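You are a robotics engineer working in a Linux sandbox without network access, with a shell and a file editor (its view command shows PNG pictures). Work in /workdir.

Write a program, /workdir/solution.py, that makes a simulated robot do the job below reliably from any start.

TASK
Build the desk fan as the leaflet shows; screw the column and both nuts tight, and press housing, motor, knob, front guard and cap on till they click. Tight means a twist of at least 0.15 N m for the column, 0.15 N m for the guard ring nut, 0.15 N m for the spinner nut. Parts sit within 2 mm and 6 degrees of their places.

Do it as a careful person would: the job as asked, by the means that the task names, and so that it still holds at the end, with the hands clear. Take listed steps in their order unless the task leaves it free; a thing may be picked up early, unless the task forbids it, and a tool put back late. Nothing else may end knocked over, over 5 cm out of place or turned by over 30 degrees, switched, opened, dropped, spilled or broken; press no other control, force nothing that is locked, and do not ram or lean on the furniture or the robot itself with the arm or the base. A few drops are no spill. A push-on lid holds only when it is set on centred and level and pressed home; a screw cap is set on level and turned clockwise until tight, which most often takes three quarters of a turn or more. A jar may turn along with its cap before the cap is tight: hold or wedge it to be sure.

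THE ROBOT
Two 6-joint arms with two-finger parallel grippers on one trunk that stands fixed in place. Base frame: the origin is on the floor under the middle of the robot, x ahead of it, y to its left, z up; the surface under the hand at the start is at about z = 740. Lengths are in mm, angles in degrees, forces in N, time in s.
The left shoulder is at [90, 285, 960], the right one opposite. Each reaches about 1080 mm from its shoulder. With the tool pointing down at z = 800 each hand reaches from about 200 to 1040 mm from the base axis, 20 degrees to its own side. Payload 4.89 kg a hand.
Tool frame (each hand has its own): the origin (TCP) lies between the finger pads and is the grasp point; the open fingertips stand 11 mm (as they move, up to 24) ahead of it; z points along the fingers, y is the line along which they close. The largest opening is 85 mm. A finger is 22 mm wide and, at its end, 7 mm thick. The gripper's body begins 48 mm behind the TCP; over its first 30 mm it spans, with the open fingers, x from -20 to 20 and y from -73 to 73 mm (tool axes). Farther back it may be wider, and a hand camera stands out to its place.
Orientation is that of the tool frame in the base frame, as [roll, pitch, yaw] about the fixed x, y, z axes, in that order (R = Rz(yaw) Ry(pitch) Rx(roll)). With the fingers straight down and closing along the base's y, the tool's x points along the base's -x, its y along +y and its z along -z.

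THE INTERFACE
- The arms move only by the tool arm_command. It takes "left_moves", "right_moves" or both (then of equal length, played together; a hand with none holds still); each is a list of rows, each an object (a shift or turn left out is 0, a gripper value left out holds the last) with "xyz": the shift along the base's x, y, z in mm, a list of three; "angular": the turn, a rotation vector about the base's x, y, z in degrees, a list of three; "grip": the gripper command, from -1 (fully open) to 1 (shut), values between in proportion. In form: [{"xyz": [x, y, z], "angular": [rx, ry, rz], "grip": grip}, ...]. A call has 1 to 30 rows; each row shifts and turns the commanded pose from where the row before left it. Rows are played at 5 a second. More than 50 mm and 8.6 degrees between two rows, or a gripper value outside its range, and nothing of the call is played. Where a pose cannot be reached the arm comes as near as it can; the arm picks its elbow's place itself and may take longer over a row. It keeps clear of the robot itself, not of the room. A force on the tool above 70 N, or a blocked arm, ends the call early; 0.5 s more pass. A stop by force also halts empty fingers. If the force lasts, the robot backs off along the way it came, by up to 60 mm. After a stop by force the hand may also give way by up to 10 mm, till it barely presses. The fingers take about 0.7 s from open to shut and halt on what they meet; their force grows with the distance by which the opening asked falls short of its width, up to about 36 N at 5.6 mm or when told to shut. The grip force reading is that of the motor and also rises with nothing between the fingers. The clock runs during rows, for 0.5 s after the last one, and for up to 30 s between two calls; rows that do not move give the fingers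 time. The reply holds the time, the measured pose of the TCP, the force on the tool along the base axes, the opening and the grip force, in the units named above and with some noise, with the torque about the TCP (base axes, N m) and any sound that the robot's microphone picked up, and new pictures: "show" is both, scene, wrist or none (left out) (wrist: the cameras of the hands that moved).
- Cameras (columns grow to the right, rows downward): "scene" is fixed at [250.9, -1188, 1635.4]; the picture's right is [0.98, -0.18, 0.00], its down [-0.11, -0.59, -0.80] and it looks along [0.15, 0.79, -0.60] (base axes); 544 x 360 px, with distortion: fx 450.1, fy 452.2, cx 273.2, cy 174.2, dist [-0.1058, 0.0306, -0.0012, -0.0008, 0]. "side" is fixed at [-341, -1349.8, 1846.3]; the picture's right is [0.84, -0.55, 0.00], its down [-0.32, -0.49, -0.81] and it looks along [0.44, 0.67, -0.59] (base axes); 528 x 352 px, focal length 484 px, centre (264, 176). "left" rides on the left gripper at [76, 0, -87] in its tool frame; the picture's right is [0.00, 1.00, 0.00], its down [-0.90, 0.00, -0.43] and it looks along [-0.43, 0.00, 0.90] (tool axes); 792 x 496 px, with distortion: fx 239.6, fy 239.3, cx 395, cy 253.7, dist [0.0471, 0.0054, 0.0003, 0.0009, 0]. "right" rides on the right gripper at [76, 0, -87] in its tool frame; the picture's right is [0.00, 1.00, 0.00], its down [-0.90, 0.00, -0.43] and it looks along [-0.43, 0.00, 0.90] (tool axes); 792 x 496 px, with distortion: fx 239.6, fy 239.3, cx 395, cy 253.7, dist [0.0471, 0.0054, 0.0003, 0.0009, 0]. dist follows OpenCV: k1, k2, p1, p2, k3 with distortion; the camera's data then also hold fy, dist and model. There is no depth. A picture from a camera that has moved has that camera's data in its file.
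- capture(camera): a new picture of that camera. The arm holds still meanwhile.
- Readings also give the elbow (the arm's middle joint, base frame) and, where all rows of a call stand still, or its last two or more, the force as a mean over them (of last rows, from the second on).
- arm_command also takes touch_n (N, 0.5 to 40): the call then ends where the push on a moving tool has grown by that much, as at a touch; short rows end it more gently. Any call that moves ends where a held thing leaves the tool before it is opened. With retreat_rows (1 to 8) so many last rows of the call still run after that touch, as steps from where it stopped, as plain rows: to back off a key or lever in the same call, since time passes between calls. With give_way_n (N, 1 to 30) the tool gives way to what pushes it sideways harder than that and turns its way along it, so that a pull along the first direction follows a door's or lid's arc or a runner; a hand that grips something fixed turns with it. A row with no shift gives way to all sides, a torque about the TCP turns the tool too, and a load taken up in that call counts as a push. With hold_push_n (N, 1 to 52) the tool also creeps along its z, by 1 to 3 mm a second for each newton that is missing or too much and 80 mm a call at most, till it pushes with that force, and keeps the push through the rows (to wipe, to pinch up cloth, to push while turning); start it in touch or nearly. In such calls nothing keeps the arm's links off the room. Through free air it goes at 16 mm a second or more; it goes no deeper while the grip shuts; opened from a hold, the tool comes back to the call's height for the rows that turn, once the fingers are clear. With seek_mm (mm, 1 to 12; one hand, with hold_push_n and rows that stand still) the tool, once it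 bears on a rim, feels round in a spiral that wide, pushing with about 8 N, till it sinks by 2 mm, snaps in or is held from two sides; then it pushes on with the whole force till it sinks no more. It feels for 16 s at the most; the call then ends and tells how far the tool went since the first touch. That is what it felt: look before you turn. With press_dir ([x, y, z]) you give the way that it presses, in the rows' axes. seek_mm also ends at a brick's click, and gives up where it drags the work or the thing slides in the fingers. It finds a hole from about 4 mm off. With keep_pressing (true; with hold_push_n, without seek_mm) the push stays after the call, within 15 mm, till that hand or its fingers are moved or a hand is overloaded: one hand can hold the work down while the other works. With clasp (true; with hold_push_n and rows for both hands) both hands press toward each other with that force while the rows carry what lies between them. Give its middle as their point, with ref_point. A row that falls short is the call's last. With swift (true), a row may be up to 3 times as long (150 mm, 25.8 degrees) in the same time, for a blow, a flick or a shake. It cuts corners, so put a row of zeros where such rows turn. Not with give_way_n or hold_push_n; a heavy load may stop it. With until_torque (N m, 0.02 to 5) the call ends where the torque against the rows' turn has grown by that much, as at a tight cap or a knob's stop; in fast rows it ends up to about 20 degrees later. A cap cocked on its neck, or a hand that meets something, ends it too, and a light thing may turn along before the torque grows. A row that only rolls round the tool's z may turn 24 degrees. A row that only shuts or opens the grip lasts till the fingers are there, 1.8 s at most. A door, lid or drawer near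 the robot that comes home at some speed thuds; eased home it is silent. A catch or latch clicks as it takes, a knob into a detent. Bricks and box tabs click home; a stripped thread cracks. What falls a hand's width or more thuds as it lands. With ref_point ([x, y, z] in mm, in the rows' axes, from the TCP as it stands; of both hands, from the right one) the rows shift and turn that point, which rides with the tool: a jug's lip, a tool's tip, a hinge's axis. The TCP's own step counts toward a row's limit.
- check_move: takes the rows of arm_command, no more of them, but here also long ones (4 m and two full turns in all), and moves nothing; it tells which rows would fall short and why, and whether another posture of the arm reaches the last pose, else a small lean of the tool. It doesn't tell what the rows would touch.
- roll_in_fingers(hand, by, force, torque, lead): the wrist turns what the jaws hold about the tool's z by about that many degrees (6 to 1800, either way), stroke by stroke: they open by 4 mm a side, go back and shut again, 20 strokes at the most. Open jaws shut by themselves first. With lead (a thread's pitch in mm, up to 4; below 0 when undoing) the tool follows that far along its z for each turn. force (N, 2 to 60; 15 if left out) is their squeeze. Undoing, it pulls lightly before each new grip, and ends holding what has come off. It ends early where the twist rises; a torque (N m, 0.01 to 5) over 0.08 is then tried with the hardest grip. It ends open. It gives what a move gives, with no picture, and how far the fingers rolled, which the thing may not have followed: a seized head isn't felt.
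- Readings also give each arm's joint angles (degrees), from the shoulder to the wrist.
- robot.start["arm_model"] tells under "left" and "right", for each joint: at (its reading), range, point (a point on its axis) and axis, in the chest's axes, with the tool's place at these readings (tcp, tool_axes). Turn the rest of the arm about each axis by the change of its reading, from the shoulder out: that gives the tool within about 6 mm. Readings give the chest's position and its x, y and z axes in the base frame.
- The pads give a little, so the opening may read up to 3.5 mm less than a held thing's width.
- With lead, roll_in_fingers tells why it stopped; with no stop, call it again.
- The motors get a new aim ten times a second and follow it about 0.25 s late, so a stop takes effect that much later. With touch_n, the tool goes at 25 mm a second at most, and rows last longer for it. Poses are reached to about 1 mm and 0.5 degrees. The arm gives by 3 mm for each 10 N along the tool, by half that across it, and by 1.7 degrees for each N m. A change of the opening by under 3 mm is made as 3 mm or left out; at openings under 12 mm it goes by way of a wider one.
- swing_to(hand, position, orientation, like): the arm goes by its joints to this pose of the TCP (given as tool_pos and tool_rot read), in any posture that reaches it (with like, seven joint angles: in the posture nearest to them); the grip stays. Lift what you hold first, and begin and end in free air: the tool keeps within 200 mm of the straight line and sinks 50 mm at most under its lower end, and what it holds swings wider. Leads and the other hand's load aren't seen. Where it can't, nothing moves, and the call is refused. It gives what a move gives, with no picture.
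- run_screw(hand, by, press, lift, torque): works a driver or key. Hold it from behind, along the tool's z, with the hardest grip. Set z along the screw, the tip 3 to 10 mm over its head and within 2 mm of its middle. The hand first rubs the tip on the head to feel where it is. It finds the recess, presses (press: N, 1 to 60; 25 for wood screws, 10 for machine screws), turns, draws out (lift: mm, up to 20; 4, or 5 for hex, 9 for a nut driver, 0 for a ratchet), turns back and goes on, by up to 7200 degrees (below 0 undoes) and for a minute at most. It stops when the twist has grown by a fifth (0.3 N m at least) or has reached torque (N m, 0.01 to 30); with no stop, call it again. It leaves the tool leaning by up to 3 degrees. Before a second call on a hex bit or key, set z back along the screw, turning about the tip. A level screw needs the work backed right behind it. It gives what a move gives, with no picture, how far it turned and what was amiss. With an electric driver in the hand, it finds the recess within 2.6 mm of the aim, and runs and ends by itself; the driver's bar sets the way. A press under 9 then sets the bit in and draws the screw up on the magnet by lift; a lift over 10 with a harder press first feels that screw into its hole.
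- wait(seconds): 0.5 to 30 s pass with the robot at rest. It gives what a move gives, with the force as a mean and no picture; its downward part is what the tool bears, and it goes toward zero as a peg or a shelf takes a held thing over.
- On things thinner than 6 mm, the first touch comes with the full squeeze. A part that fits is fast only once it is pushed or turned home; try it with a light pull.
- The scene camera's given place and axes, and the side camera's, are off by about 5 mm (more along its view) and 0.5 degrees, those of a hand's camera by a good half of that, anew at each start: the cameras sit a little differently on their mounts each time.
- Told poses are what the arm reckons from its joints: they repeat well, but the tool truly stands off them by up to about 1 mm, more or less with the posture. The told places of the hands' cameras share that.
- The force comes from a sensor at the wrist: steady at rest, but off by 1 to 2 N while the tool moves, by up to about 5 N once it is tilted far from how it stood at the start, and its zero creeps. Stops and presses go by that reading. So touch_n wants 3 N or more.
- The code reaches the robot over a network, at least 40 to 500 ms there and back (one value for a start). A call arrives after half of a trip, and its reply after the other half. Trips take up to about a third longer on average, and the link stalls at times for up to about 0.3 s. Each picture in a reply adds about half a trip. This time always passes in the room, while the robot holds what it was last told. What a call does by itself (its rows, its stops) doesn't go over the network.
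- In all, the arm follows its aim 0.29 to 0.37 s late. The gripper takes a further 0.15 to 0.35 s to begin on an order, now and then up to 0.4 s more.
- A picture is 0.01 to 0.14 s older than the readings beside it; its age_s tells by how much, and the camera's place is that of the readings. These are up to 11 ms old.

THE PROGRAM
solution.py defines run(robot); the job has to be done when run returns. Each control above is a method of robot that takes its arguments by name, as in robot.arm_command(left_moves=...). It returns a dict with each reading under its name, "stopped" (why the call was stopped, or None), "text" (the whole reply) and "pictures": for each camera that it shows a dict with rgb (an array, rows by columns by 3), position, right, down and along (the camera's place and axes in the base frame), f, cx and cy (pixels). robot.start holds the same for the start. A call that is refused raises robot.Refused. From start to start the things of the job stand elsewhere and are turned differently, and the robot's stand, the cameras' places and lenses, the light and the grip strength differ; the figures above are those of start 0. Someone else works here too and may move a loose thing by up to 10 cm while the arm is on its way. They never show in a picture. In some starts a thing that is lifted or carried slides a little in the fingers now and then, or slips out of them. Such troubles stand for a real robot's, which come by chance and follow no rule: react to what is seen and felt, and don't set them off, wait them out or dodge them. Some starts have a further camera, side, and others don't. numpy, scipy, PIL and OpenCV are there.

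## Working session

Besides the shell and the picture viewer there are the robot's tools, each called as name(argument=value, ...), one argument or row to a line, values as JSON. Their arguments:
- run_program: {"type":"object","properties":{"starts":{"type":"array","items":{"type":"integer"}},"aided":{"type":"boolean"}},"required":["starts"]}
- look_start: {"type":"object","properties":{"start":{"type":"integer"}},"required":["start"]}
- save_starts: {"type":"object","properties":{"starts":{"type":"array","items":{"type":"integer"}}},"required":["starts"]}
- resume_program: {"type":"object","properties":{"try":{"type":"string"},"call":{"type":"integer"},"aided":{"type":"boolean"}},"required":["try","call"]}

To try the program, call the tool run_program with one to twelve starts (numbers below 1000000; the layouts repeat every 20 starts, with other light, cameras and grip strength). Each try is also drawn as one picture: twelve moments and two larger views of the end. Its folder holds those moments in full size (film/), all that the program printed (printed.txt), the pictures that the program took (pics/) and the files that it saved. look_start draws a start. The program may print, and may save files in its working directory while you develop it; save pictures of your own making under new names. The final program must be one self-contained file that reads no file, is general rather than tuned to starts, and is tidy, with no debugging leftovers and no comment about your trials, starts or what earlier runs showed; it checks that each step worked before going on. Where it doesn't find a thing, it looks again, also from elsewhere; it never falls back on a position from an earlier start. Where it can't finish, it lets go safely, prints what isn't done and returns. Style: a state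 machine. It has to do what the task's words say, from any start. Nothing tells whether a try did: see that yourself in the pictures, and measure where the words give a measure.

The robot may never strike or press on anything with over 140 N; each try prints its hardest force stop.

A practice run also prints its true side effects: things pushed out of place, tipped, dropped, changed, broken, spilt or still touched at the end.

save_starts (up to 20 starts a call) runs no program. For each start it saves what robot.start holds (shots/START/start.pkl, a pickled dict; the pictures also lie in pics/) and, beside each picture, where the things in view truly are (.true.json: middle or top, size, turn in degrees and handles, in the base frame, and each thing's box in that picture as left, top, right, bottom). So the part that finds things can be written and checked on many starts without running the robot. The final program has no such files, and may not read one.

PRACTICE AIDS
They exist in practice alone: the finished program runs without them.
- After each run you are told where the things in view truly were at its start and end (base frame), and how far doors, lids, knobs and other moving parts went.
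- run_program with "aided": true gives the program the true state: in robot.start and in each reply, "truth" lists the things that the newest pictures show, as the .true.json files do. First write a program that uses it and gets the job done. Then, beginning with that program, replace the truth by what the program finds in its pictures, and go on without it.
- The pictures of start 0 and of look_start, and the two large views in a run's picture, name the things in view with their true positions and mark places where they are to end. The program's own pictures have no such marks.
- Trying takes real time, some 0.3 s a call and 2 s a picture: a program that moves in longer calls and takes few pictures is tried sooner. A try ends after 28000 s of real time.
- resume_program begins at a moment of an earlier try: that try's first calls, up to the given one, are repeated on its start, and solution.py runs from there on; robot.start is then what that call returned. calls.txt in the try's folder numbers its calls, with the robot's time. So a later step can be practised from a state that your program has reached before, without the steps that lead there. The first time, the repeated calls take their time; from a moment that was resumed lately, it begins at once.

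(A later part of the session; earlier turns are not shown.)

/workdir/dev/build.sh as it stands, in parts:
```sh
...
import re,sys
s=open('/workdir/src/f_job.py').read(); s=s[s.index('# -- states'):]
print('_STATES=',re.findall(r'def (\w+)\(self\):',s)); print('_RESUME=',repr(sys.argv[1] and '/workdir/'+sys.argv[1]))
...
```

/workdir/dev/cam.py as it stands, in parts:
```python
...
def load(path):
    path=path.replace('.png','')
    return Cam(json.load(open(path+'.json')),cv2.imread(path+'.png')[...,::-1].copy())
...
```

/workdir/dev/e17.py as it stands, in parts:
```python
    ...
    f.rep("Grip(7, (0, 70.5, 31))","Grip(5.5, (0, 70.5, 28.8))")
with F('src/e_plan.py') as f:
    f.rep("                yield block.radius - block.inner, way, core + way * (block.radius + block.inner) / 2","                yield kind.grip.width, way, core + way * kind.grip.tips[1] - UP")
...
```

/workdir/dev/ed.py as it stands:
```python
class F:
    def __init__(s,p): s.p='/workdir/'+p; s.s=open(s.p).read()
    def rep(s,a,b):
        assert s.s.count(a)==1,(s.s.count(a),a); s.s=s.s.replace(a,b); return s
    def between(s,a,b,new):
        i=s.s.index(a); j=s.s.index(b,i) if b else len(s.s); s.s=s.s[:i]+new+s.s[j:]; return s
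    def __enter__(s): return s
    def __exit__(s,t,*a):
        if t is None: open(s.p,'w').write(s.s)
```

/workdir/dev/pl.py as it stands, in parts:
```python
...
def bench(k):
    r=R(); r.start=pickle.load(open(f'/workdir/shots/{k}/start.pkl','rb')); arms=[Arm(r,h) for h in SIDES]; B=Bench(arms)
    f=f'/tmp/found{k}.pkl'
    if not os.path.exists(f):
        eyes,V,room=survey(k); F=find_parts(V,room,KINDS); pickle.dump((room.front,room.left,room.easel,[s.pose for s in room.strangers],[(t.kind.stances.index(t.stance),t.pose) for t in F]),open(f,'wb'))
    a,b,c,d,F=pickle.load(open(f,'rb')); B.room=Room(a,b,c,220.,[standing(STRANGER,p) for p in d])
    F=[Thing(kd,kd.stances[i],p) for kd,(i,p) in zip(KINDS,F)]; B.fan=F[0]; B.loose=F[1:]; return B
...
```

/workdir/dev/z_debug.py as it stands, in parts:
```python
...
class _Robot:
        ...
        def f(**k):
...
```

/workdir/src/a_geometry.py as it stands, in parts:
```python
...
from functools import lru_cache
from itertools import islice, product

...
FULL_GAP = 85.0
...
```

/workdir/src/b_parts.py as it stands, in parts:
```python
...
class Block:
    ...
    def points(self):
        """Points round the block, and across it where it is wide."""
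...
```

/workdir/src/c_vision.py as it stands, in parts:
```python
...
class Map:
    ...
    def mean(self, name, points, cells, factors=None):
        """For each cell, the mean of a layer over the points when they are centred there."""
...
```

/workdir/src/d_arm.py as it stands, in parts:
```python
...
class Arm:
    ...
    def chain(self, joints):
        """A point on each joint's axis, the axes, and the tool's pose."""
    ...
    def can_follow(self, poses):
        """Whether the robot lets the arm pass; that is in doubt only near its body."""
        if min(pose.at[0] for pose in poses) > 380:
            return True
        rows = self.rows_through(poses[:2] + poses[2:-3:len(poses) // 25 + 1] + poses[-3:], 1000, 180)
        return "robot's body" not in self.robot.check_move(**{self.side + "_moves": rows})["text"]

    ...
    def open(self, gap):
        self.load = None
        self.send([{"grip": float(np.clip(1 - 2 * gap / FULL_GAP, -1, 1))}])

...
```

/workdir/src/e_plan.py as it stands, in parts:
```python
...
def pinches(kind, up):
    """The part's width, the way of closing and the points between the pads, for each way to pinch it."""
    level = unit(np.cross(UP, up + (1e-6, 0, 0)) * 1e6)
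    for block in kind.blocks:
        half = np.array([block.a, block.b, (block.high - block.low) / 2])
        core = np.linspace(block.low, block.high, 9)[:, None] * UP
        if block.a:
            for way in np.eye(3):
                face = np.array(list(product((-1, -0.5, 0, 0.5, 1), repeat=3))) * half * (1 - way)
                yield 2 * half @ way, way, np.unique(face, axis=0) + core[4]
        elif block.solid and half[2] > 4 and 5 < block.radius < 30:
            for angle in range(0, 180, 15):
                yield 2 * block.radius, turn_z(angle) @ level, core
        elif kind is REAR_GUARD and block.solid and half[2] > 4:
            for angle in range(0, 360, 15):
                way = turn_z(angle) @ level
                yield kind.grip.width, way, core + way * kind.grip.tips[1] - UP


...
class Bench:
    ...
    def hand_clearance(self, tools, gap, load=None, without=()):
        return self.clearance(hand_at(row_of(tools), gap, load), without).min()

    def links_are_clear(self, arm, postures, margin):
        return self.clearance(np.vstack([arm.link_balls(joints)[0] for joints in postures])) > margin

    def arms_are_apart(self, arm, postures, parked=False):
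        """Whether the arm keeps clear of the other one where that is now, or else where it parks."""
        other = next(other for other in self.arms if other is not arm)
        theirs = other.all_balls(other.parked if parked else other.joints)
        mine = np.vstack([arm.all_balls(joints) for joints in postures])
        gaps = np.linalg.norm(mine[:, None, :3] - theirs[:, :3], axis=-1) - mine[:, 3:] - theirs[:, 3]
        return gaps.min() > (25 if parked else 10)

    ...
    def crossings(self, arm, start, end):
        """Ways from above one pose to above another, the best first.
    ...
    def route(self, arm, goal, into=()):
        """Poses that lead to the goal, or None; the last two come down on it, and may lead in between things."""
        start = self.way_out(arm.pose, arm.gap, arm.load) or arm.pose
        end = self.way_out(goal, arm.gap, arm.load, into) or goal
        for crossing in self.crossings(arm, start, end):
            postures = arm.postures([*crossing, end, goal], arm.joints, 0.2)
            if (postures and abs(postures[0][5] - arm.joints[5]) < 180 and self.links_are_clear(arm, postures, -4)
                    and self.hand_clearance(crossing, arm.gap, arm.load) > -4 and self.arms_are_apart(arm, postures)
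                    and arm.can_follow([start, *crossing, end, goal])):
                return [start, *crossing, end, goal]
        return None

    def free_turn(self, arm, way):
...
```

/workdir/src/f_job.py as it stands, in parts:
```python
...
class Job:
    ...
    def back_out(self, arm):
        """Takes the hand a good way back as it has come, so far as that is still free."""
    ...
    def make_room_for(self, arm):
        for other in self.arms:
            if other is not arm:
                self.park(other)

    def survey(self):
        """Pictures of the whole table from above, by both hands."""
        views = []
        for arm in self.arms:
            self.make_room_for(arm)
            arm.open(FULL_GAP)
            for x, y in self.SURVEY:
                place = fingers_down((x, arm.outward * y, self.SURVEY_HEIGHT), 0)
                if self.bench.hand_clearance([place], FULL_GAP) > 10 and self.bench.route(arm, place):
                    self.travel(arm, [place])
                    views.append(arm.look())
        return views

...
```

```bash
cd /workdir/dev && python3 - <<'E'
from ed import F
with F('src/f_job.py') as f:
    f.rep('''    def survey(self):''','''    def make_ready_to_look(self, arm):
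        self.make_room_for(arm)
        arm.open(FULL_GAP)
        if arm.trail and not self.bench.route(arm, arm.park):
            self.back_out(arm)

    def survey(self):''')
    f.rep('''            self.make_room_for(arm)
            arm.open(FULL_GAP)
            for x, y in self.SURVEY:''','''            self.make_ready_to_look(arm)
            for x, y in self.SURVEY:''')
    f.rep('''            arm.open(FULL_GAP)
            bearing = np.degrees(np.arctan2(*(spot - arm.points[0])[1::-1]))
            self.make_room_for(arm)
''','''            self.make_ready_to_look(arm)
            bearing = np.degrees(np.arctan2(*(spot - arm.points[0])[1::-1]))
''')
with F('src/e_plan.py') as f:
    f.rep('5 < block.radius < 30','9 < block.radius < 30')
    f.rep('''        for crossing in self.crossings(arm, start, end):
            postures = arm.postures([*crossing, end, goal], arm.joints, 0.2)
            if (postures and abs(postures[0][5] - arm.joints[5]) < 180 and self.links_are_clear(arm, postures, -4)
                    and self.hand_clearance(crossing, arm.gap, arm.load) > -4 and self.arms_are_apart(arm, postures)
                    and arm.can_follow([start, *crossing, end, goal])):
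                return [start, *crossing, end, goal]
        return None
''','''
        def is_free(poses):
            postures = arm.postures(poses[1:], arm.joints, 0.2)
            return (postures and abs(postures[0][5] - arm.joints[5]) < 180 and self.links_are_clear(arm, postures, -4)
                    and self.hand_clearance(poses[1:-2], arm.gap, arm.load) > -4 and self.arms_are_apart(arm, postures))

        routes = filter(is_free, ([start, *crossing, end, goal] for crossing in self.crossings(arm, start, end)))
        return next(filter(arm.can_follow, chain(islice(routes, 3), islice(routes, 0, None, 5))), None)
''')
with F('src/a_geometry.py') as f:
    f.rep('import islice, product','import chain, islice, product')
E
cd /workdir; grep -n "chain" src/*.py | head; dev/build.sh
```

```text
src/a_geometry.py:9:from itertools import chain, islice, product
src/d_arm.py:81:    def chain(self, joints):
src/d_arm.py:95:            pivots, axes, tool = self.chain(joints)
src/d_arm.py:119:        pivots, axes, tool = self.chain(joints)
src/e_plan.py:134:        axes = np.array([arm.chain(first + share * (last - first))[2].axes for share in shares])
src/e_plan.py:179:        return next(filter(arm.can_follow, chain(islice(routes, 3), islice(routes, 0, None, 5))), None)
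src/e_plan.py:183:        step = 10 * way * np.sign(arm.chain(arm.joints)[1][5] @ UP)
```

run_program(
  starts=[40,41,42,43,44,45,46,47,48,49,55,54],
  aided=true,
)

```text
start 40: the program ran to its end; ended at 1273 s after 693 calls; force stops 0; side effects: none; picture: runs/043_start40/film.png
truly, at the start (base frame, mm): desk fan base middle [450.0, -33.0, 769.0], turned -89.0 degrees; ballast weight middle [339.0, -62.0, 751.0], turned 157.0 degrees; ballast weight middle [302.0, 280.0, 751.0], turned 162.0 degrees; battery pack middle [628.0, 326.0, 751.0], turned -106.0 degrees; speed switch middle [350.0, 250.0, 759.0], turned -135.0 degrees; base cover middle [432.0, 127.0, 755.0], turned 163.0 degrees; rear guard middle [502.0, 337.0, 760.0], turned -94.0 degrees; propeller middle [522.0, -201.0, 752.0], turned 94.0 degrees; column middle [327.0, 384.0, 754.0], turned 167.0 degrees; speed knob middle [560.0, 62.0, 747.0], turned -107.0 degrees; motor housing middle [370.0, -206.0, 770.0], turned -90.0 degrees; desk fan motor middle [281.0, -158.0, 754.0], turned 111.0 degrees; guard ring nut middle [343.0, -291.0, 746.0], turned -89.0 degrees; spinner nut middle [303.0, -401.0, 749.0], turned -116.0 degrees; front guard middle [510.0, -405.0, 767.0], turned -61.0 degrees; hub cap middle [582.0, -58.0, 747.0], turned -85.0 degrees
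truly, at the end (base frame, mm): desk fan base middle [454.0, -36.0, 769.0], turned -91.0 degrees; ballast weight middle [455.0, -5.0, 755.0], turned 89.0 degrees; ballast weight middle [453.0, -68.0, 755.0], turned -91.0 degrees; battery pack middle [487.0, -37.0, 755.0], turned 89.0 degrees; speed switch middle [418.0, -36.0, 763.0], turned -1.0 degrees; base cover middle [454.0, -37.0, 769.0], turned -90.0 degrees; rear guard middle [454.0, -37.0, 904.0], turned -133.0 degrees; propeller middle [452.0, -36.0, 924.0], turned 103.0 degrees; column middle [454.0, -36.0, 817.0], turned -116.0 degrees; speed knob middle [418.0, -36.0, 782.0], turned -168.0 degrees; motor housing middle [454.0, -36.0, 869.0], turned -76.0 degrees; desk fan motor middle [454.0, -36.0, 910.0], turned -65.0 degrees; guard ring nut middle [454.0, -36.0, 893.0], turned -80.0 degrees; spinner nut middle [454.0, -36.0, 945.0], turned -144.0 degrees; front guard middle [454.0, -37.0, 945.0], turned -19.0 degrees; hub cap middle [454.0, -37.0, 970.0], turned -65.0 degrees
the fan is built

start 41: the program ran to its end; ended at 1159 s after 587 calls; force stops 0; side effects: none; picture: runs/043_start41/film.png
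truly, at the start (base frame, mm): desk fan base middle [701.0, 28.0, 769.0], turned -95.0 degrees; ballast weight middle [764.0, -129.0, 751.0], turned 37.0 degrees; ballast weight middle [642.0, 143.0, 751.0], turned 68.0 degrees; battery pack middle [678.0, 192.0, 751.0], turned 8.0 degrees; speed switch middle [901.0, 126.0, 759.0], turned -167.0 degrees; base cover middle [803.0, 183.0, 755.0], turned -94.0 degrees; rear guard middle [843.0, 384.0, 760.0], turned -101.0 degrees; propeller middle [870.0, -145.0, 752.0], turned 180.0 degrees; column middle [637.0, 376.0, 773.0], turned -112.0 degrees; speed knob middle [915.0, 58.0, 747.0], turned -88.0 degrees; motor housing middle [675.0, -122.0, 770.0], turned -69.0 degrees; desk fan motor middle [598.0, -94.0, 778.0], turned -62.0 degrees; guard ring nut middle [604.0, -258.0, 746.0], turned -97.0 degrees; spinner nut middle [641.0, -328.0, 749.0], turned -133.0 degrees; front guard middle [782.0, -297.0, 767.0], turned -87.0 degrees; hub cap middle [902.0, -31.0, 747.0], turned -93.0 degrees
truly, at the end (base frame, mm): desk fan base middle [705.0, 31.0, 769.0], turned -96.0 degrees; ballast weight middle [709.0, 62.0, 755.0], turned 84.0 degrees; ballast weight middle [701.0, -1.0, 755.0], turned -96.0 degrees; battery pack middle [738.0, 27.0, 755.0], turned 84.0 degrees; speed switch middle [669.0, 34.0, 763.0], turned -6.0 degrees; base cover middle [705.0, 31.0, 769.0], turned -97.0 degrees; rear guard middle [706.0, 30.0, 904.0], turned -126.0 degrees; propeller middle [704.0, 29.0, 924.0], turned 171.0 degrees; column middle [705.0, 31.0, 817.0], turned -159.0 degrees; speed knob middle [669.0, 34.0, 782.0], turned -157.0 degrees; motor housing middle [705.0, 31.0, 869.0], turned -61.0 degrees; desk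 fan motor middle [705.0, 31.0, 910.0], turned -55.0 degrees; guard ring nut middle [705.0, 31.0, 893.0], turned -78.0 degrees; spinner nut middle [705.0, 31.0, 945.0], turned -130.0 degrees; front guard middle [706.0, 30.0, 945.0], turned -72.0 degrees; hub cap middle [706.0, 30.0, 970.0], turned -62.0 degrees
inspect: the battery pack is not where it was
the fan is built

start 42: the program ran to its end; ended at 1292 s after 554 calls; force stops 0; side effects: none; picture: runs/043_start42/film.png
truly, at the start (base frame, mm): desk fan base middle [649.0, -10.0, 769.0], turned -82.0 degrees; ballast weight middle [559.0, 289.0, 751.0], turned 79.0 degrees; ballast weight middle [590.0, 101.0, 751.0], turned 131.0 degrees; battery pack middle [666.0, 387.0, 751.0], turned -70.0 degrees; speed switch middle [525.0, 67.0, 759.0], turned 105.0 degrees; base cover middle [706.0, 144.0, 755.0], turned -89.0 degrees; rear guard middle [785.0, 332.0, 760.0], turned -95.0 degrees; propeller middle [672.0, -194.0, 752.0], turned 122.0 degrees; column middle [642.0, 300.0, 754.0], turned 143.0 degrees; speed knob middle [759.0, 33.0, 747.0], turned -86.0 degrees; motor housing middle [525.0, -88.0, 770.0], turned -67.0 degrees; desk fan motor middle [472.0, -223.0, 778.0], turned -60.0 degrees; guard ring nut middle [534.0, -328.0, 746.0], turned -101.0 degrees; spinner nut middle [547.0, -398.0, 749.0], turned -75.0 degrees; front guard middle [708.0, -386.0, 767.0], turned -113.0 degrees; hub cap middle [769.0, -61.0, 747.0], turned -86.0 degrees
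truly, at the end (base frame, mm): desk fan base middle [654.0, -7.0, 769.0], turned -84.0 degrees; ballast weight middle [657.0, -39.0, 755.0], turned -84.0 degrees; ballast weight middle [650.0, 25.0, 755.0], turned 97.0 degrees; battery pack middle [687.0, -3.0, 755.0], turned -84.0 degrees; speed switch middle [618.0, -11.0, 763.0], turned -84.0 degrees; base cover middle [654.0, -7.0, 769.0], turned -84.0 degrees; rear guard middle [654.0, -6.0, 904.0], turned -134.0 degrees; propeller middle [652.0, -7.0, 924.0], turned 126.0 degrees; column middle [654.0, -7.0, 817.0], turned -138.0 degrees; speed knob middle [618.0, -11.0, 782.0], turned -95.0 degrees; motor housing middle [654.0, -7.0, 869.0], turned -64.0 degrees; desk fan motor middle [654.0, -7.0, 910.0], turned -43.0 degrees; guard ring nut middle [654.0, -7.0, 893.0], turned -73.0 degrees; spinner nut middle [654.0, -7.0, 945.0], turned -72.0 degrees; front guard middle [654.0, -6.0, 945.0], turned -76.0 degrees; hub cap middle [654.0, -6.0, 970.0], turned -69.0 degrees
the fan is built

start 43: the program ran to its end; ended at 1552 s after 746 calls; force stops 0; side effects: none; picture: runs/043_start43/film.png
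truly, at the start (base frame, mm): desk fan base middle [549.0, 34.0, 769.0], turned -14.0 degrees; ballast weight middle [491.0, 219.0, 751.0], turned -168.0 degrees; ballast weight middle [635.0, 438.0, 751.0], turned 157.0 degrees; battery pack middle [678.0, 324.0, 751.0], turned -150.0 degrees; speed switch middle [542.0, 235.0, 759.0], turned -21.0 degrees; base cover middle [724.0, 126.0, 755.0], turned 175.0 degrees; rear guard middle [795.0, 337.0, 760.0], turned -94.0 degrees; propeller middle [743.0, -171.0, 752.0], turned -31.0 degrees; column middle [495.0, 374.0, 754.0], turned 150.0 degrees; speed knob middle [768.0, -14.0, 747.0], turned -102.0 degrees; motor housing middle [566.0, -141.0, 770.0], turned -84.0 degrees; desk fan motor middle [482.0, -163.0, 778.0], turned -53.0 degrees; guard ring nut middle [489.0, -327.0, 746.0], turned -151.0 degrees; spinner nut middle [518.0, -421.0, 749.0], turned -117.0 degrees; front guard middle [718.0, -402.0, 767.0], turned -117.0 degrees; hub cap middle [699.0, 18.0, 747.0], turned -94.0 degrees
truly, at the end (base frame, mm): desk fan base middle [552.0, 39.0, 769.0], turned -15.0 degrees; ballast weight middle [583.0, 31.0, 755.0], turned 165.0 degrees; ballast weight middle [520.0, 48.0, 755.0], turned -15.0 degrees; battery pack middle [561.0, 71.0, 755.0], turned 164.0 degrees; speed switch middle [542.0, 5.0, 763.0], turned 165.0 degrees; base cover middle [552.0, 40.0, 769.0], turned -14.0 degrees; rear guard middle [551.0, 40.0, 904.0], turned -103.0 degrees; propeller middle [553.0, 40.0, 924.0], turned -34.0 degrees; column middle [552.0, 39.0, 817.0], turned -124.0 degrees; speed knob middle [542.0, 5.0, 782.0], turned -44.0 degrees; motor housing middle [552.0, 39.0, 869.0], turned -74.0 degrees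; desk fan motor middle [552.0, 39.0, 910.0], turned -17.0 degrees; guard ring nut middle [552.0, 39.0, 893.0], turned -157.0 degrees; spinner nut middle [552.0, 39.0, 945.0], turned -116.0 degrees; front guard middle [551.0, 40.0, 945.0], turned -70.0 degrees; hub cap middle [551.0, 40.0, 970.0], turned -106.0 degrees
carry: the motor slipped out of the fingers
move_aside: the motor slipped out of the fingers
insert: the rear guard does not go into its seat
the fan is built

start 44: the program ran to its end; ended at 1195 s after 584 calls; force stops 0; side effects: none; picture: runs/043_start44/film.png
truly, at the start (base frame, mm): desk fan base middle [637.0, -18.0, 769.0], turned -91.0 degrees; ballast weight middle [474.0, 297.0, 751.0], turned 77.0 degrees; ballast weight middle [530.0, 120.0, 751.0], turned 151.0 degrees; battery pack middle [604.0, 383.0, 751.0], turned 21.0 degrees; speed switch middle [539.0, 29.0, 759.0], turned 152.0 degrees; base cover middle [686.0, 142.0, 755.0], turned -98.0 degrees; rear guard middle [739.0, 364.0, 760.0], turned -71.0 degrees; propeller middle [750.0, -171.0, 752.0], turned 162.0 degrees; column middle [544.0, 350.0, 754.0], turned -96.0 degrees; speed knob middle [738.0, -31.0, 747.0], turned -96.0 degrees; motor housing middle [523.0, -150.0, 770.0], turned -142.0 degrees; desk fan motor middle [644.0, -216.0, 778.0], turned -111.0 degrees; guard ring nut middle [557.0, -288.0, 746.0], turned -74.0 degrees; spinner nut middle [476.0, -292.0, 749.0], turned -121.0 degrees; front guard middle [774.0, -370.0, 767.0], turned -147.0 degrees; hub cap middle [799.0, -33.0, 747.0], turned -80.0 degrees
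truly, at the end (base frame, mm): desk fan base middle [639.0, -20.0, 769.0], turned -93.0 degrees; ballast weight middle [637.0, -51.0, 755.0], turned -93.0 degrees; ballast weight middle [640.0, 12.0, 755.0], turned 87.0 degrees; speed switch middle [602.0, -18.0, 763.0], turned 87.0 degrees; base cover middle [639.0, -20.0, 769.0], turned -93.0 degrees; rear guard middle [638.0, -20.0, 904.0], turned -111.0 degrees; propeller middle [637.0, -21.0, 924.0], turned 159.0 degrees; column middle [639.0, -20.0, 817.0], turned 139.0 degrees; speed knob middle [602.0, -18.0, 782.0], turned -86.0 degrees; motor housing middle [639.0, -20.0, 869.0], turned -132.0 degrees; desk fan motor middle [639.0, -20.0, 910.0], turned -99.0 degrees; guard ring nut middle [639.0, -20.0, 893.0], turned -66.0 degrees; spinner nut middle [639.0, -20.0, 945.0], turned -136.0 degrees; front guard middle [638.0, -20.0, 945.0], turned -120.0 degrees; hub cap middle [638.0, -20.0, 970.0], turned -67.0 degrees
the fan is built

start 45: the program ran to its end; ended at 811 s after 440 calls; force stops 0; side effects: none; picture: runs/043_start45/film.png
truly, at the start (base frame, mm): desk fan base middle [584.0, 37.0, 769.0], turned 31.0 degrees; ballast weight middle [746.0, 101.0, 751.0], turned -128.0 degrees; ballast weight middle [667.0, 170.0, 751.0], turned 15.0 degrees; battery pack middle [607.0, 205.0, 751.0], turned -136.0 degrees; speed switch middle [783.0, -79.0, 759.0], turned -25.0 degrees; base cover middle [853.0, 151.0, 755.0], turned 0.0 degrees; rear guard middle [822.0, 364.0, 760.0], turned -106.0 degrees; propeller middle [836.0, -181.0, 752.0], turned -160.0 degrees; column middle [677.0, 356.0, 754.0], turned 53.0 degrees; speed knob middle [734.0, -72.0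, 747.0], turned -54.0 degrees; motor housing middle [655.0, -104.0, 770.0], turned -161.0 degrees; desk fan motor middle [644.0, -246.0, 754.0], turned -34.0 degrees; guard ring nut middle [659.0, -329.0, 746.0], turned -38.0 degrees; spinner nut middle [787.0, -287.0, 749.0], turned -80.0 degrees; front guard middle [804.0, -404.0, 767.0], turned -82.0 degrees; hub cap middle [786.0, 7.0, 747.0], turned -101.0 degrees
truly, at the end (base frame, mm): desk fan base middle [584.0, 37.0, 769.0], turned 31.0 degrees; ballast weight middle [746.0, 101.0, 751.0], turned -128.0 degrees; ballast weight middle [667.0, 170.0, 751.0], turned 15.0 degrees; battery pack middle [607.0, 205.0, 751.0], turned -136.0 degrees; speed switch middle [783.0, -79.0, 759.0], turned -25.0 degrees; base cover middle [853.0, 151.0, 755.0], turned 0.0 degrees; rear guard middle [822.0, 364.0, 760.0], turned -106.0 degrees; propeller middle [836.0, -181.0, 752.0], turned -160.0 degrees; column middle [677.0, 356.0, 754.0], turned 53.0 degrees; speed knob middle [734.0, -72.0, 747.0], turned -54.0 degrees; motor housing middle [655.0, -104.0, 770.0], turned -161.0 degrees; desk fan motor middle [644.0, -246.0, 754.0], turned -34.0 degrees; guard ring nut middle [659.0, -329.0, 746.0], turned -38.0 degrees; spinner nut middle [787.0, -287.0, 749.0], turned -80.0 degrees; front guard middle [804.0, -404.0, 767.0], turned -82.0 degrees; hub cap middle [786.0, 7.0, 747.0], turned -101.0 degrees
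set_up: the fan's base is not where it was
set_up: the fan's base is not where it was
set_up: the fan's base is not where it was
set_up: the fan's base is not where it was
set_up: the fan's base is not where it was
set_up: the fan's base is not where it was
set_up: the fan's base is not where it was
set_up: the fan's base is not where it was
set_up: the fan's base is not where it was
set_up: the fan's base is not where it was
not fitted: ballast weight, ballast weight, speed switch, battery pack, base cover, speed knob, column, motor housing, motor, rear guard, guard ring nut, propeller, spinner nut, front guard, hub cap

start 46: the program ran to its end; ended at 1296 s after 573 calls; force stops 0; side effects: none; picture: runs/043_start46/film.png
truly, at the start (base frame, mm): desk fan base middle [718.0, -30.0, 769.0], turned -86.0 degrees; ballast weight middle [573.0, -5.0, 751.0], turned 53.0 degrees; ballast weight middle [643.0, 144.0, 751.0], turned 36.0 degrees; battery pack middle [666.0, 69.0, 751.0], turned -4.0 degrees; speed switch middle [636.0, 301.0, 759.0], turned -144.0 degrees; base cover middle [813.0, 152.0, 755.0], turned -71.0 degrees; rear guard middle [818.0, 344.0, 760.0], turned -86.0 degrees; propeller middle [816.0, -213.0, 752.0], turned 98.0 degrees; column middle [626.0, 235.0, 773.0], turned -50.0 degrees; speed knob middle [866.0, -12.0, 747.0], turned -53.0 degrees; motor housing middle [598.0, -82.0, 770.0], turned -108.0 degrees; desk fan motor middle [576.0, -218.0, 754.0], turned -69.0 degrees; guard ring nut middle [650.0, -258.0, 746.0], turned -115.0 degrees; spinner nut middle [653.0, -362.0, 749.0], turned -68.0 degrees; front guard middle [834.0, -391.0, 767.0], turned -95.0 degrees; hub cap middle [836.0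, -101.0, 747.0], turned -68.0 degrees
truly, at the end (base frame, mm): desk fan base middle [722.0, -28.0, 769.0], turned -89.0 degrees; ballast weight middle [723.0, -60.0, 755.0], turned -88.0 degrees; ballast weight middle [722.0, 4.0, 755.0], turned 92.0 degrees; battery pack middle [755.0, -27.0, 755.0], turned -89.0 degrees; speed switch middle [686.0, -28.0, 763.0], turned 1.0 degrees; base cover middle [722.0, -28.0, 769.0], turned -89.0 degrees; rear guard middle [722.0, -28.0, 904.0], turned -123.0 degrees; propeller middle [721.0, -27.0, 924.0], turned 92.0 degrees; column middle [722.0, -28.0, 817.0], turned -77.0 degrees; speed knob middle [686.0, -28.0, 782.0], turned -7.0 degrees; motor housing middle [722.0, -28.0, 869.0], turned -110.0 degrees; desk fan motor middle [722.0, -28.0, 910.0], turned 159.0 degrees; guard ring nut middle [722.0, -28.0, 893.0], turned -107.0 degrees; spinner nut middle [722.0, -28.0, 945.0], turned -85.0 degrees; front guard middle [722.0, -28.0, 945.0], turned -65.0 degrees; hub cap middle [722.0, -28.0, 970.0], turned -53.0 degrees
the fan is built

start 47: the program ran to its end; ended at 4637 s after 2072 calls; force stops 0; side effects: df motor on the floor; picture: runs/043_start47/film.png
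truly, at the start (base frame, mm): desk fan base middle [607.0, 19.0, 769.0], turned -130.0 degrees; ballast weight middle [609.0, 305.0, 751.0], turned 65.0 degrees; ballast weight middle [599.0, 411.0, 751.0], turned 179.0 degrees; battery pack middle [824.0, 428.0, 751.0], turned 111.0 degrees; speed switch middle [675.0, 137.0, 759.0], turned 148.0 degrees; base cover middle [821.0, 109.0, 755.0], turned -90.0 degrees; rear guard middle [814.0, 311.0, 760.0], turned -90.0 degrees; propeller middle [789.0, -189.0, 752.0], turned -178.0 degrees; column middle [678.0, 398.0, 754.0], turned 177.0 degrees; speed knob middle [872.0, 10.0, 747.0], turned 2.0 degrees; motor housing middle [635.0, -117.0, 770.0], turned -102.0 degrees; desk fan motor middle [621.0, -249.0, 778.0], turned -115.0 degrees; guard ring nut middle [683.0, -263.0, 746.0], turned -90.0 degrees; spinner nut middle [642.0, -377.0, 749.0], turned 138.0 degrees; front guard middle [879.0, -358.0, 767.0], turned -71.0 degrees; hub cap middle [759.0, -82.0, 747.0], turned 38.0 degrees
truly, at the end (base frame, mm): desk fan base middle [608.0, 23.0, 769.0], turned -135.0 degrees; ballast weight middle [631.0, 46.0, 755.0], turned 45.0 degrees; ballast weight middle [586.0, 0.0, 755.0], turned 45.0 degrees; battery pack middle [632.0, 0.0, 755.0], turned -135.0 degrees; speed switch middle [582.0, 48.0, 763.0], turned -135.0 degrees; base cover middle [608.0, 23.0, 769.0], turned -134.0 degrees; rear guard middle [814.0, 311.0, 760.0], turned -90.0 degrees; propeller middle [789.0, -189.0, 752.0], turned -178.0 degrees; column middle [608.0, 23.0, 817.0], turned -144.0 degrees; speed knob middle [582.0, 48.0, 782.0], turned 48.0 degrees; motor housing middle [608.0, 23.0, 869.0], turned -103.0 degrees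; desk fan motor middle [56.0, -507.0, 14.0], turned 134.0 degrees; guard ring nut middle [683.0, -263.0, 746.0], turned -90.0 degrees; spinner nut middle [642.0, -377.0, 749.0], turned 138.0 degrees; front guard middle [916.0, -371.0, 767.0], turned -72.0 degrees; hub cap middle [759.0, -82.0, 747.0], turned 38.0 degrees
carry: the motor slipped out of the fingers
drag: the motor cannot be taken as it lies
pick: the fingers did not close on the motor
drag: the motor cannot be taken as it lies
drag: the motor cannot be taken as it lies
prepare: the motor does not come to stand within reach
drag: the motor cannot be taken as it lies
drag: the motor cannot be taken as it lies
drag: the motor cannot be taken as it lies
drag: the motor cannot be taken as it lies
not fitted: motor, rear guard, guard ring nut, propeller, spinner nut, front guard, hub cap

start 48: the program ran to its end; ended at 1197 s after 570 calls; force stops 0; side effects: none; picture: runs/043_start48/film.png
truly, at the start (base frame, mm): desk fan base middle [745.0, 35.0, 769.0], turned -90.0 degrees; ballast weight middle [628.0, 190.0, 751.0], turned -100.0 degrees; ballast weight middle [640.0, 138.0, 751.0], turned -94.0 degrees; battery pack middle [651.0, 338.0, 751.0], turned 93.0 degrees; speed switch middle [567.0, 149.0, 759.0], turned -32.0 degrees; base cover middle [810.0, 196.0, 755.0], turned -97.0 degrees; rear guard middle [789.0, 388.0, 760.0], turned 177.0 degrees; propeller middle [832.0, -143.0, 752.0], turned 117.0 degrees; column middle [652.0, 399.0, 773.0], turned -91.0 degrees; speed knob middle [845.0, 64.0, 747.0], turned -97.0 degrees; motor housing middle [621.0, 26.0, 770.0], turned 116.0 degrees; desk fan motor middle [688.0, -166.0, 778.0], turned -90.0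 degrees; guard ring nut middle [661.0, -261.0, 746.0], turned -66.0 degrees; spinner nut middle [600.0, -350.0, 749.0], turned -61.0 degrees; front guard middle [802.0, -322.0, 767.0], turned -78.0 degrees; hub cap middle [870.0, -7.0, 747.0], turned -142.0 degrees
truly, at the end (base frame, mm): desk fan base middle [750.0, 34.0, 769.0], turned -93.0 degrees; ballast weight middle [752.0, 66.0, 755.0], turned -93.0 degrees; ballast weight middle [748.0, 2.0, 755.0], turned 87.0 degrees; battery pack middle [783.0, 32.0, 755.0], turned 87.0 degrees; speed switch middle [714.0, 37.0, 763.0], turned 87.0 degrees; base cover middle [750.0, 34.0, 769.0], turned -95.0 degrees; rear guard middle [749.0, 34.0, 904.0], turned 136.0 degrees; propeller middle [748.0, 34.0, 924.0], turned 121.0 degrees; column middle [750.0, 34.0, 817.0], turned -139.0 degrees; speed knob middle [714.0, 37.0, 782.0], turned -134.0 degrees; motor housing middle [750.0, 34.0, 869.0], turned 110.0 degrees; desk fan motor middle [750.0, 34.0, 910.0], turned -83.0 degrees; guard ring nut middle [750.0, 34.0, 893.0], turned -47.0 degrees; spinner nut middle [750.0, 34.0, 945.0], turned -56.0 degrees; front guard middle [749.0, 34.0, 945.0], turned -49.0 degrees; hub cap middle [749.0, 34.0, 970.0], turned -104.0 degrees
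the fan is built

start 49: the program ran to its end; ended at 1317 s after 635 calls; force stops 0; side effects: none; picture: runs/043_start49/film.png
truly, at the start (base frame, mm): desk fan base middle [580.0, 12.0, 769.0], turned 155.0 degrees; ballast weight middle [722.0, -59.0, 751.0], turned 14.0 degrees; ballast weight middle [753.0, 2.0, 751.0], turned -90.0 degrees; battery pack middle [640.0, 176.0, 751.0], turned -145.0 degrees; speed switch middle [690.0, 336.0, 759.0], turned 14.0 degrees; base cover middle [828.0, 127.0, 755.0], turned 66.0 degrees; rear guard middle [895.0, 345.0, 760.0], turned -73.0 degrees; propeller middle [850.0, -177.0, 752.0], turned 10.0 degrees; column middle [755.0, 371.0, 754.0], turned -110.0 degrees; speed knob middle [895.0, -16.0, 747.0], turned -155.0 degrees; motor housing middle [628.0, -131.0, 770.0], turned -93.0 degrees; desk fan motor middle [654.0, -228.0, 754.0], turned -151.0 degrees; guard ring nut middle [625.0, -310.0, 746.0], turned -83.0 degrees; spinner nut middle [578.0, -248.0, 749.0], turned -44.0 degrees; front guard middle [861.0, -372.0, 767.0], turned -66.0 degrees; hub cap middle [881.0, -73.0, 747.0], turned 96.0 degrees
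truly, at the end (base frame, mm): desk fan base middle [575.0, 23.0, 769.0], turned 150.0 degrees; ballast weight middle [603.0, 7.0, 755.0], turned -30.0 degrees; ballast weight middle [547.0, 39.0, 755.0], turned -30.0 degrees; battery pack middle [558.0, -5.0, 755.0], turned -31.0 degrees; speed switch middle [593.0, 54.0, 763.0], turned 60.0 degrees; base cover middle [575.0, 23.0, 769.0], turned 148.0 degrees; rear guard middle [575.0, 23.0, 904.0], turned -99.0 degrees; propeller middle [576.0, 25.0, 924.0], turned 10.0 degrees; column middle [575.0, 23.0, 817.0], turned 118.0 degrees; speed knob middle [593.0, 54.0, 782.0], turned 173.0 degrees; motor housing middle [575.0, 23.0, 869.0], turned -83.0 degrees; desk fan motor middle [575.0, 23.0, 910.0], turned 136.0 degrees; guard ring nut middle [575.0, 23.0, 893.0], turned -76.0 degrees; spinner nut middle [575.0, 23.0, 945.0], turned -78.0 degrees; front guard middle [575.0, 23.0, 945.0], turned -26.0 degrees; hub cap middle [575.0, 23.0, 970.0], turned 106.0 degrees
verify: the cover sits turned against the base
the fan is built

start 55: the program ran to its end; ended at 1184 s after 617 calls; force stops 0; side effects: none; picture: runs/043_start55/film.png
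truly, at the start (base frame, mm): desk fan base middle [407.0, -36.0, 769.0], turned -92.0 degrees; ballast weight middle [284.0, 75.0, 751.0], turned 154.0 degrees; ballast weight middle [405.0, 75.0, 751.0], turned -11.0 degrees; battery pack middle [349.0, 214.0, 751.0], turned 177.0 degrees; speed switch middle [274.0, 362.0, 759.0], turned -110.0 degrees; base cover middle [524.0, 123.0, 755.0], turned -171.0 degrees; rear guard middle [577.0, 323.0, 760.0], turned -87.0 degrees; propeller middle [537.0, -196.0, 752.0], turned 119.0 degrees; column middle [387.0, 303.0, 754.0], turned -160.0 degrees; speed knob middle [517.0, 13.0, 747.0], turned -139.0 degrees; motor housing middle [279.0, -123.0, 770.0], turned -75.0 degrees; desk fan motor middle [347.0, -208.0, 778.0], turned -124.0 degrees; guard ring nut middle [333.0, -290.0, 746.0], turned -95.0 degrees; spinner nut middle [309.0, -355.0, 749.0], turned -83.0 degrees; front guard middle [491.0, -398.0, 767.0], turned -81.0 degrees; hub cap middle [572.0, -70.0, 747.0], turned -93.0 degrees
truly, at the end (base frame, mm): desk fan base middle [407.0, -35.0, 769.0], turned -93.0 degrees; ballast weight middle [405.0, -67.0, 755.0], turned -93.0 degrees; ballast weight middle [409.0, -4.0, 755.0], turned -93.0 degrees; battery pack middle [440.0, -37.0, 755.0], turned 87.0 degrees; speed switch middle [371.0, -33.0, 763.0], turned -3.0 degrees; base cover middle [407.0, -35.0, 769.0], turned -94.0 degrees; rear guard middle [407.0, -34.0, 904.0], turned -143.0 degrees; propeller middle [406.0, -36.0, 924.0], turned 136.0 degrees; column middle [407.0, -35.0, 817.0], turned -80.0 degrees; speed knob middle [371.0, -33.0, 782.0], turned -82.0 degrees; motor housing middle [407.0, -35.0, 869.0], turned -80.0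 degrees; desk fan motor middle [407.0, -35.0, 910.0], turned -116.0 degrees; guard ring nut middle [407.0, -35.0, 893.0], turned -87.0 degrees; spinner nut middle [407.0, -35.0, 945.0], turned -77.0 degrees; front guard middle [407.0, -34.0, 945.0], turned -35.0 degrees; hub cap middle [407.0, -34.0, 970.0], turned -70.0 degrees
the fan is built

start 54: the program ran to its end; ended at 1256 s after 629 calls; force stops 0; side effects: none; picture: runs/043_start54/film.png
truly, at the start (base frame, mm): desk fan base middle [615.0, -38.0, 769.0], turned -90.0 degrees; ballast weight middle [541.0, 136.0, 751.0], turned 119.0 degrees; ballast weight middle [472.0, 358.0, 751.0], turned 160.0 degrees; battery pack middle [484.0, 74.0, 751.0], turned 31.0 degrees; speed switch middle [629.0, 253.0, 759.0], turned -134.0 degrees; base cover middle [667.0, 135.0, 755.0], turned 156.0 degrees; rear guard middle [750.0, 331.0, 760.0], turned -86.0 degrees; propeller middle [672.0, -187.0, 752.0], turned -14.0 degrees; column middle [603.0, 309.0, 754.0], turned -175.0 degrees; speed knob middle [804.0, 61.0, 747.0], turned -39.0 degrees; motor housing middle [479.0, -79.0, 770.0], turned -76.0 degrees; desk fan motor middle [468.0, -159.0, 778.0], turned -121.0 degrees; guard ring nut middle [515.0, -234.0, 746.0], turned -86.0 degrees; spinner nut middle [546.0, -411.0, 749.0], turned -125.0 degrees; front guard middle [746.0, -359.0, 767.0], turned -82.0 degrees; hub cap middle [719.0, 8.0, 747.0], turned -81.0 degrees
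truly, at the end (base frame, mm): desk fan base middle [617.0, -36.0, 769.0], turned -91.0 degrees; ballast weight middle [618.0, -4.0, 755.0], turned 89.0 degrees; ballast weight middle [616.0, -67.0, 755.0], turned -91.0 degrees; battery pack middle [649.0, -37.0, 755.0], turned -91.0 degrees; speed switch middle [581.0, -35.0, 763.0], turned -1.0 degrees; base cover middle [617.0, -36.0, 769.0], turned -91.0 degrees; rear guard middle [617.0, -36.0, 904.0], turned -116.0 degrees; propeller middle [618.0, -34.0, 924.0], turned -16.0 degrees; column middle [617.0, -36.0, 817.0], turned -156.0 degrees; speed knob middle [581.0, -35.0, 782.0], turned -100.0 degrees; motor housing middle [617.0, -36.0, 869.0], turned -76.0 degrees; desk fan motor middle [617.0, -36.0, 910.0], turned -108.0 degrees; guard ring nut middle [617.0, -36.0, 893.0], turned -80.0 degrees; spinner nut middle [617.0, -36.0, 945.0], turned -107.0 degrees; front guard middle [617.0, -36.0, 945.0], turned -56.0 degrees; hub cap middle [617.0, -36.0, 970.0], turned -95.0 degrees
insert: the cover has turned in the fingers
the fan is built
```

```bash
cd /workdir; python3 dev/st.py 043
```

```text
043_start40 [15] finish c692 t1269 real  | 
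043_start41 [15] finish c586 t1154 real  |  [3] !inspect:y pack is not where it was t0 t0
043_start42 [15] finish c553 t1287 real  | 
043_start43 [15] finish c744 t1543 real  |  [8] !carry:slipped out of the fingers t89 t91 aside0 !move_aside:slipped out of the fingers SEARCH t86 aside0 t0  [9] !insert: does not go into its seat t0
043_start44 [15] finish c583 t1191 real  | 
043_start45 [0] finish c438 t799 real 59 |  [0] !set_up:s base is not where it was !set_up:s base is not where it was !set_up:s base is not where it was !set_up:s base is not where it was !set_up:s base is not where it was !set_up:s base is not where it was !set_up:s base is not where it was !set_up:s base is not where it was !set_up:s base is not where it was !set_up:s
043_start46 [15] finish c572 t1291 real  | 
043_start47 [8] finish c2071 t4629 real  |  [8] !carry:slipped out of the fingers t109s.41 none SEARCH t91s.39 t123s.42 t123s.45 t89s.42 t91s.33 t81s.37 t125s.43 SEARCH t124s.44 t123s.45 t124s.42 t93s.34 none t45s.36 t18s.40 t31s.37 t124s.44 SEARCH t123s.39 t123s.44 t90s.36 t90s.43 t30s.36 t124s.44 SEARCH t124s.45 t70s.39 t69s.38 t124s.39 t124s.46 t89s.46 t41s.37 t16s.3
043_start48 [15] finish c568 t1188 real  | 
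043_start49 [15] finish c633 t1308 real  |  [4] !verify:ts turned against the base t1z14
043_start54 [15] finish c628 t1251 real  |  [4] !insert: has turned in the fingers t0
043_start55 [15] finish c616 t1180 real  | 
```

```bash
cd /workdir && head -14 runs/043_start45/log.txt | cut -c1-600; grep "stock\|mount" runs/043_start45/log.txt | cut -c1-70 | head -12; cat > dev/t.py <<'E'
from off import *
D='/workdir/runs/043_start45'
ims=[cv2.resize(cv2.imread(f'{D}/v{n:03d}.png'),(528,331)) for n in (3,4,9,13,14,16)]
cv2.imwrite('/tmp/m.png',np.vstack([np.hstack(ims[:3]),np.hstack(ims[3:])]))
E
cd dev; python3 t.py
```

```text
[0] set_up c0 t0 real 0 
      c4 l 1x {} p[655.9, 241.7, 1060.0] r[-180.0, -0.1, -180.0] F[-0.1, -0.1, -0.6] T[0.02, -0.02, 0.0] g85.3
      c18 r 1x {} p[430.0, -369.5, 1200.2] r[180.0, 0.1, 180.0] F[0.0, 0.1, -0.2] T[-0.02, 0.0, 0.01] g85.3
    stock [('fan', 0, [582.0, 40.0], 0.21), ('weight', 0, [742.0, 102.0], 0.8), ('weight', 0, [664.0, 172.0], 0.76), ('switch', 0, [778.0, -78.0], 0.2), ('y pack', 0, [604.0, 208.0], 0.56), (' cover', 0, [848.0, 152.0], 0.31), ('d knob', 0, [730.0, -70.0], 0.54), ('column', 89, [674.0, 358.0], 0.41), ('ousing', 89, [958.0, 80.0], 0.12), ('motor', 0, [650.0, -88.0], 0.06), (' guard', 0, [818.0, 364.0], 0.75), ('ng nut', 0, [656.0, -328.0], 0.21), ('peller', 0, [832.0, -176.0], 0.3), ('er nut', 0, [676.0, -580.0], 0.29), ('ub cap', 0, [782.0, 10.0], 0.58), ('er job', 0, [795.0, -577.0], 0.0), ('
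  SETBACK the fan's base is not where it was
[0] recover c42 t67 real 54 
[0] set_up c43 t72 real 55 
      c48 l 1x {} p[429.3, 369.4, 1199.6] r[179.8, 0.2, 180.0] F[0.0, 0.1, 0.5] T[-0.03, -0.02, -0.01] g85.3
      c62 r 1x {} p[431.4, -370.9, 1200.2] r[-179.9, 0.0, 179.9] F[0.7, 0.3, 0.0] T[-0.04, 0.1, 0.0] g85.3
    stock [('fan', 0, [580.0, 40.0], 0.21), ('weight', 0, [742.0, 102.0], 0.8), ('weight', 0, [664.0, 172.0], 0.77), ('switch', 0, [778.0, -78.0], 0.2), ('y pack', 0, [604.0, 208.0], 0.57), (' cover', 0, [848.0, 152.0], 0.31), ('d knob', 0, [730.0, -70.0], 0.56), ('column', 89, [674.0, 358.0], 0.41), ('ousing', 89, [956.0, 46.0], 0.11), ('motor', 0, [946.0, 98.0], 0.07), (' guard', 0, [818.0, 364.0], 0.76), ('ng nut', 0, [652.0, -324.0], 0.18), ('peller', 0, [832.0, -176.0], 0.31), ('er nut', 0, [674.0, -580.0], 0.28), ('ub cap', 0, [782.0, 10.0], 0.59), ('er job', 0, [795.0, -577.0], 0.0), ('
  SETBACK the fan's base is not where it was
[0] recover c86 t147 real 141 
[0] set_up c87 t153 real 143 
      c92 l 1x {} p[429.5, 369.7, 1199.7] r[-180.0, -0.1, -179.9] F[0.0, -0.1, 0.2] T[0.01, -0.01, -0.01] g85.3
    stock [('fan', 0, [582.0, 40.0], 0.21), ('weight', 0, [742.0, 102.
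    stock [('fan', 0, [580.0, 40.0], 0.21), ('weight', 0, [742.0, 102.
    stock [('fan', 0, [582.0, 40.0], 0.21), ('weight', 0, [742.0, 102.
    stock [('fan', 0, [582.0, 40.0], 0.2), ('weight', 0, [742.0, 102.0
    stock [('fan', 0, [582.0, 40.0], 0.19), ('weight', 0, [742.0, 102.
    stock [('fan', 0, [582.0, 40.0], 0.2), ('weight', 0, [742.0, 102.0
    stock [('fan', 0, [580.0, 40.0], 0.21), ('weight', 0, [742.0, 102.
    stock [('fan', 0, [582.0, 40.0], 0.2), ('weight', 0, [742.0, 102.0
    stock [('fan', 0, [580.0, 40.0], 0.21), ('weight', 0, [742.0, 102.
    stock [('fan', 0, [580.0, 40.0], 0.2), ('weight', 0, [742.0, 102.0
```

View /tmp/m.png

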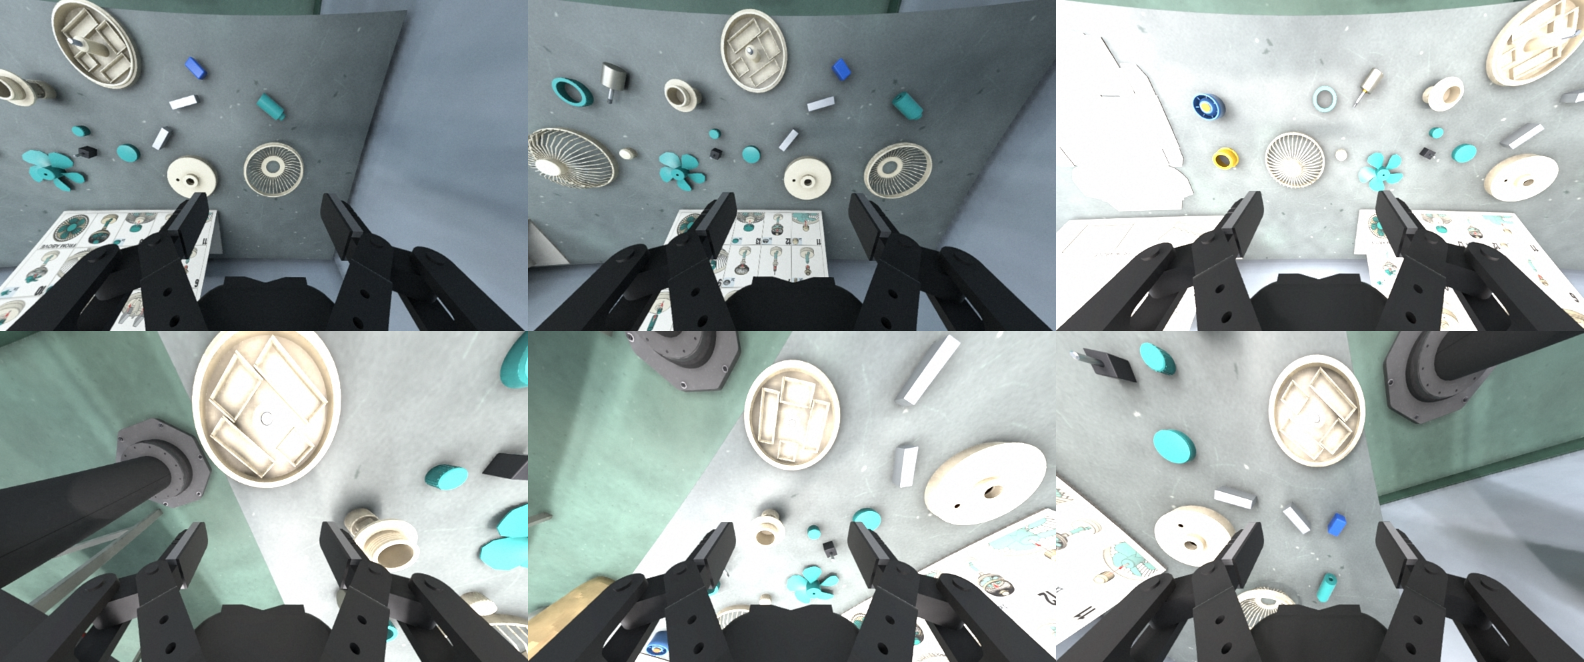

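```bash
cd /workdir/dev && cat > t.py <<'E'
import glob,json,numpy as np,cv2
rows={}
for D in sorted(glob.glob('/workdir/runs/0[34]*')):
    k=int(D.split('start')[1])
    for n in range(13,30):
        try: d=json.load(open(f'{D}/v{n:03d}.json'))
        except: continue
        if d['grey'][0]!=110: rows.setdefault((k,d['side'][0]),np.round(d['grey']).astype(int).tolist())
s=sorted(rows.items(),key=lambda kv:np.mean(kv[1]))
print(len(s)); print(s[:6]); print(s[-12:]); print(np.percentile([np.mean(v) for k,v in s],[5,25,50,75,95]))
E
python3 t.py; cat ../runs/043_start45/v014.json | python3 -c "import json,sys; d=json.load(sys.stdin); print({k:v for k,v in d.items() if k not in('truth','tool_axes')})"
```

```text
100
[((36, 'l'), [80, 85, 86]), ((20, 'r'), [78, 87, 88]), ((4, 'r'), [85, 89, 84]), ((14, 'r'), [88, 90, 85]), ((21, 'r'), [84, 91, 90]), ((35, 'r'), [83, 91, 95])]
[((40, 'l'), [138, 144, 138]), ((54, 'l'), [142, 146, 132]), ((3, 'l'), [141, 145, 136]), ((15, 'l'), [137, 145, 142]), ((55, 'l'), [139, 147, 138]), ((10, 'r'), [144, 148, 136]), ((11, 'l'), [134, 148, 146]), ((43, 'l'), [136, 148, 146]), ((30, 'l'), [141, 149, 144]), ((37, 'l'), [154, 156, 147]), ((47, 'l'), [165, 166, 151]), ((45, 'r'), [212, 223, 220])]
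[ 89.6        105.91666667 118.5        127.41666667 142.7       ]
{'position': [580.9, 40.2, 987.9], 'right': [0.7468, 0.665, 0.0021], 'down': [0.5981, -0.673, 0.435], 'along': [0.2907, -0.3237, -0.9004], 'f': 239.6, 'cx': 395.0, 'cy': 253.7, 'fy': 239.3, 'dist': [0.0471, 0.0054, 0.0003, 0.0009, 0.0], 'model': 'radial', 'age_s': 0.114, 'tool_at': [631.7, -17.6, 902.4], 'gap': 85.3, 'side': 'right', 'mount': [0.0, 0.0, 0.0, 0.0, 0.0, 0.0], 'grey': [212.38058471679688, 222.59263610839844, 219.55747985839844], 'load': None, 'done': 0}
```

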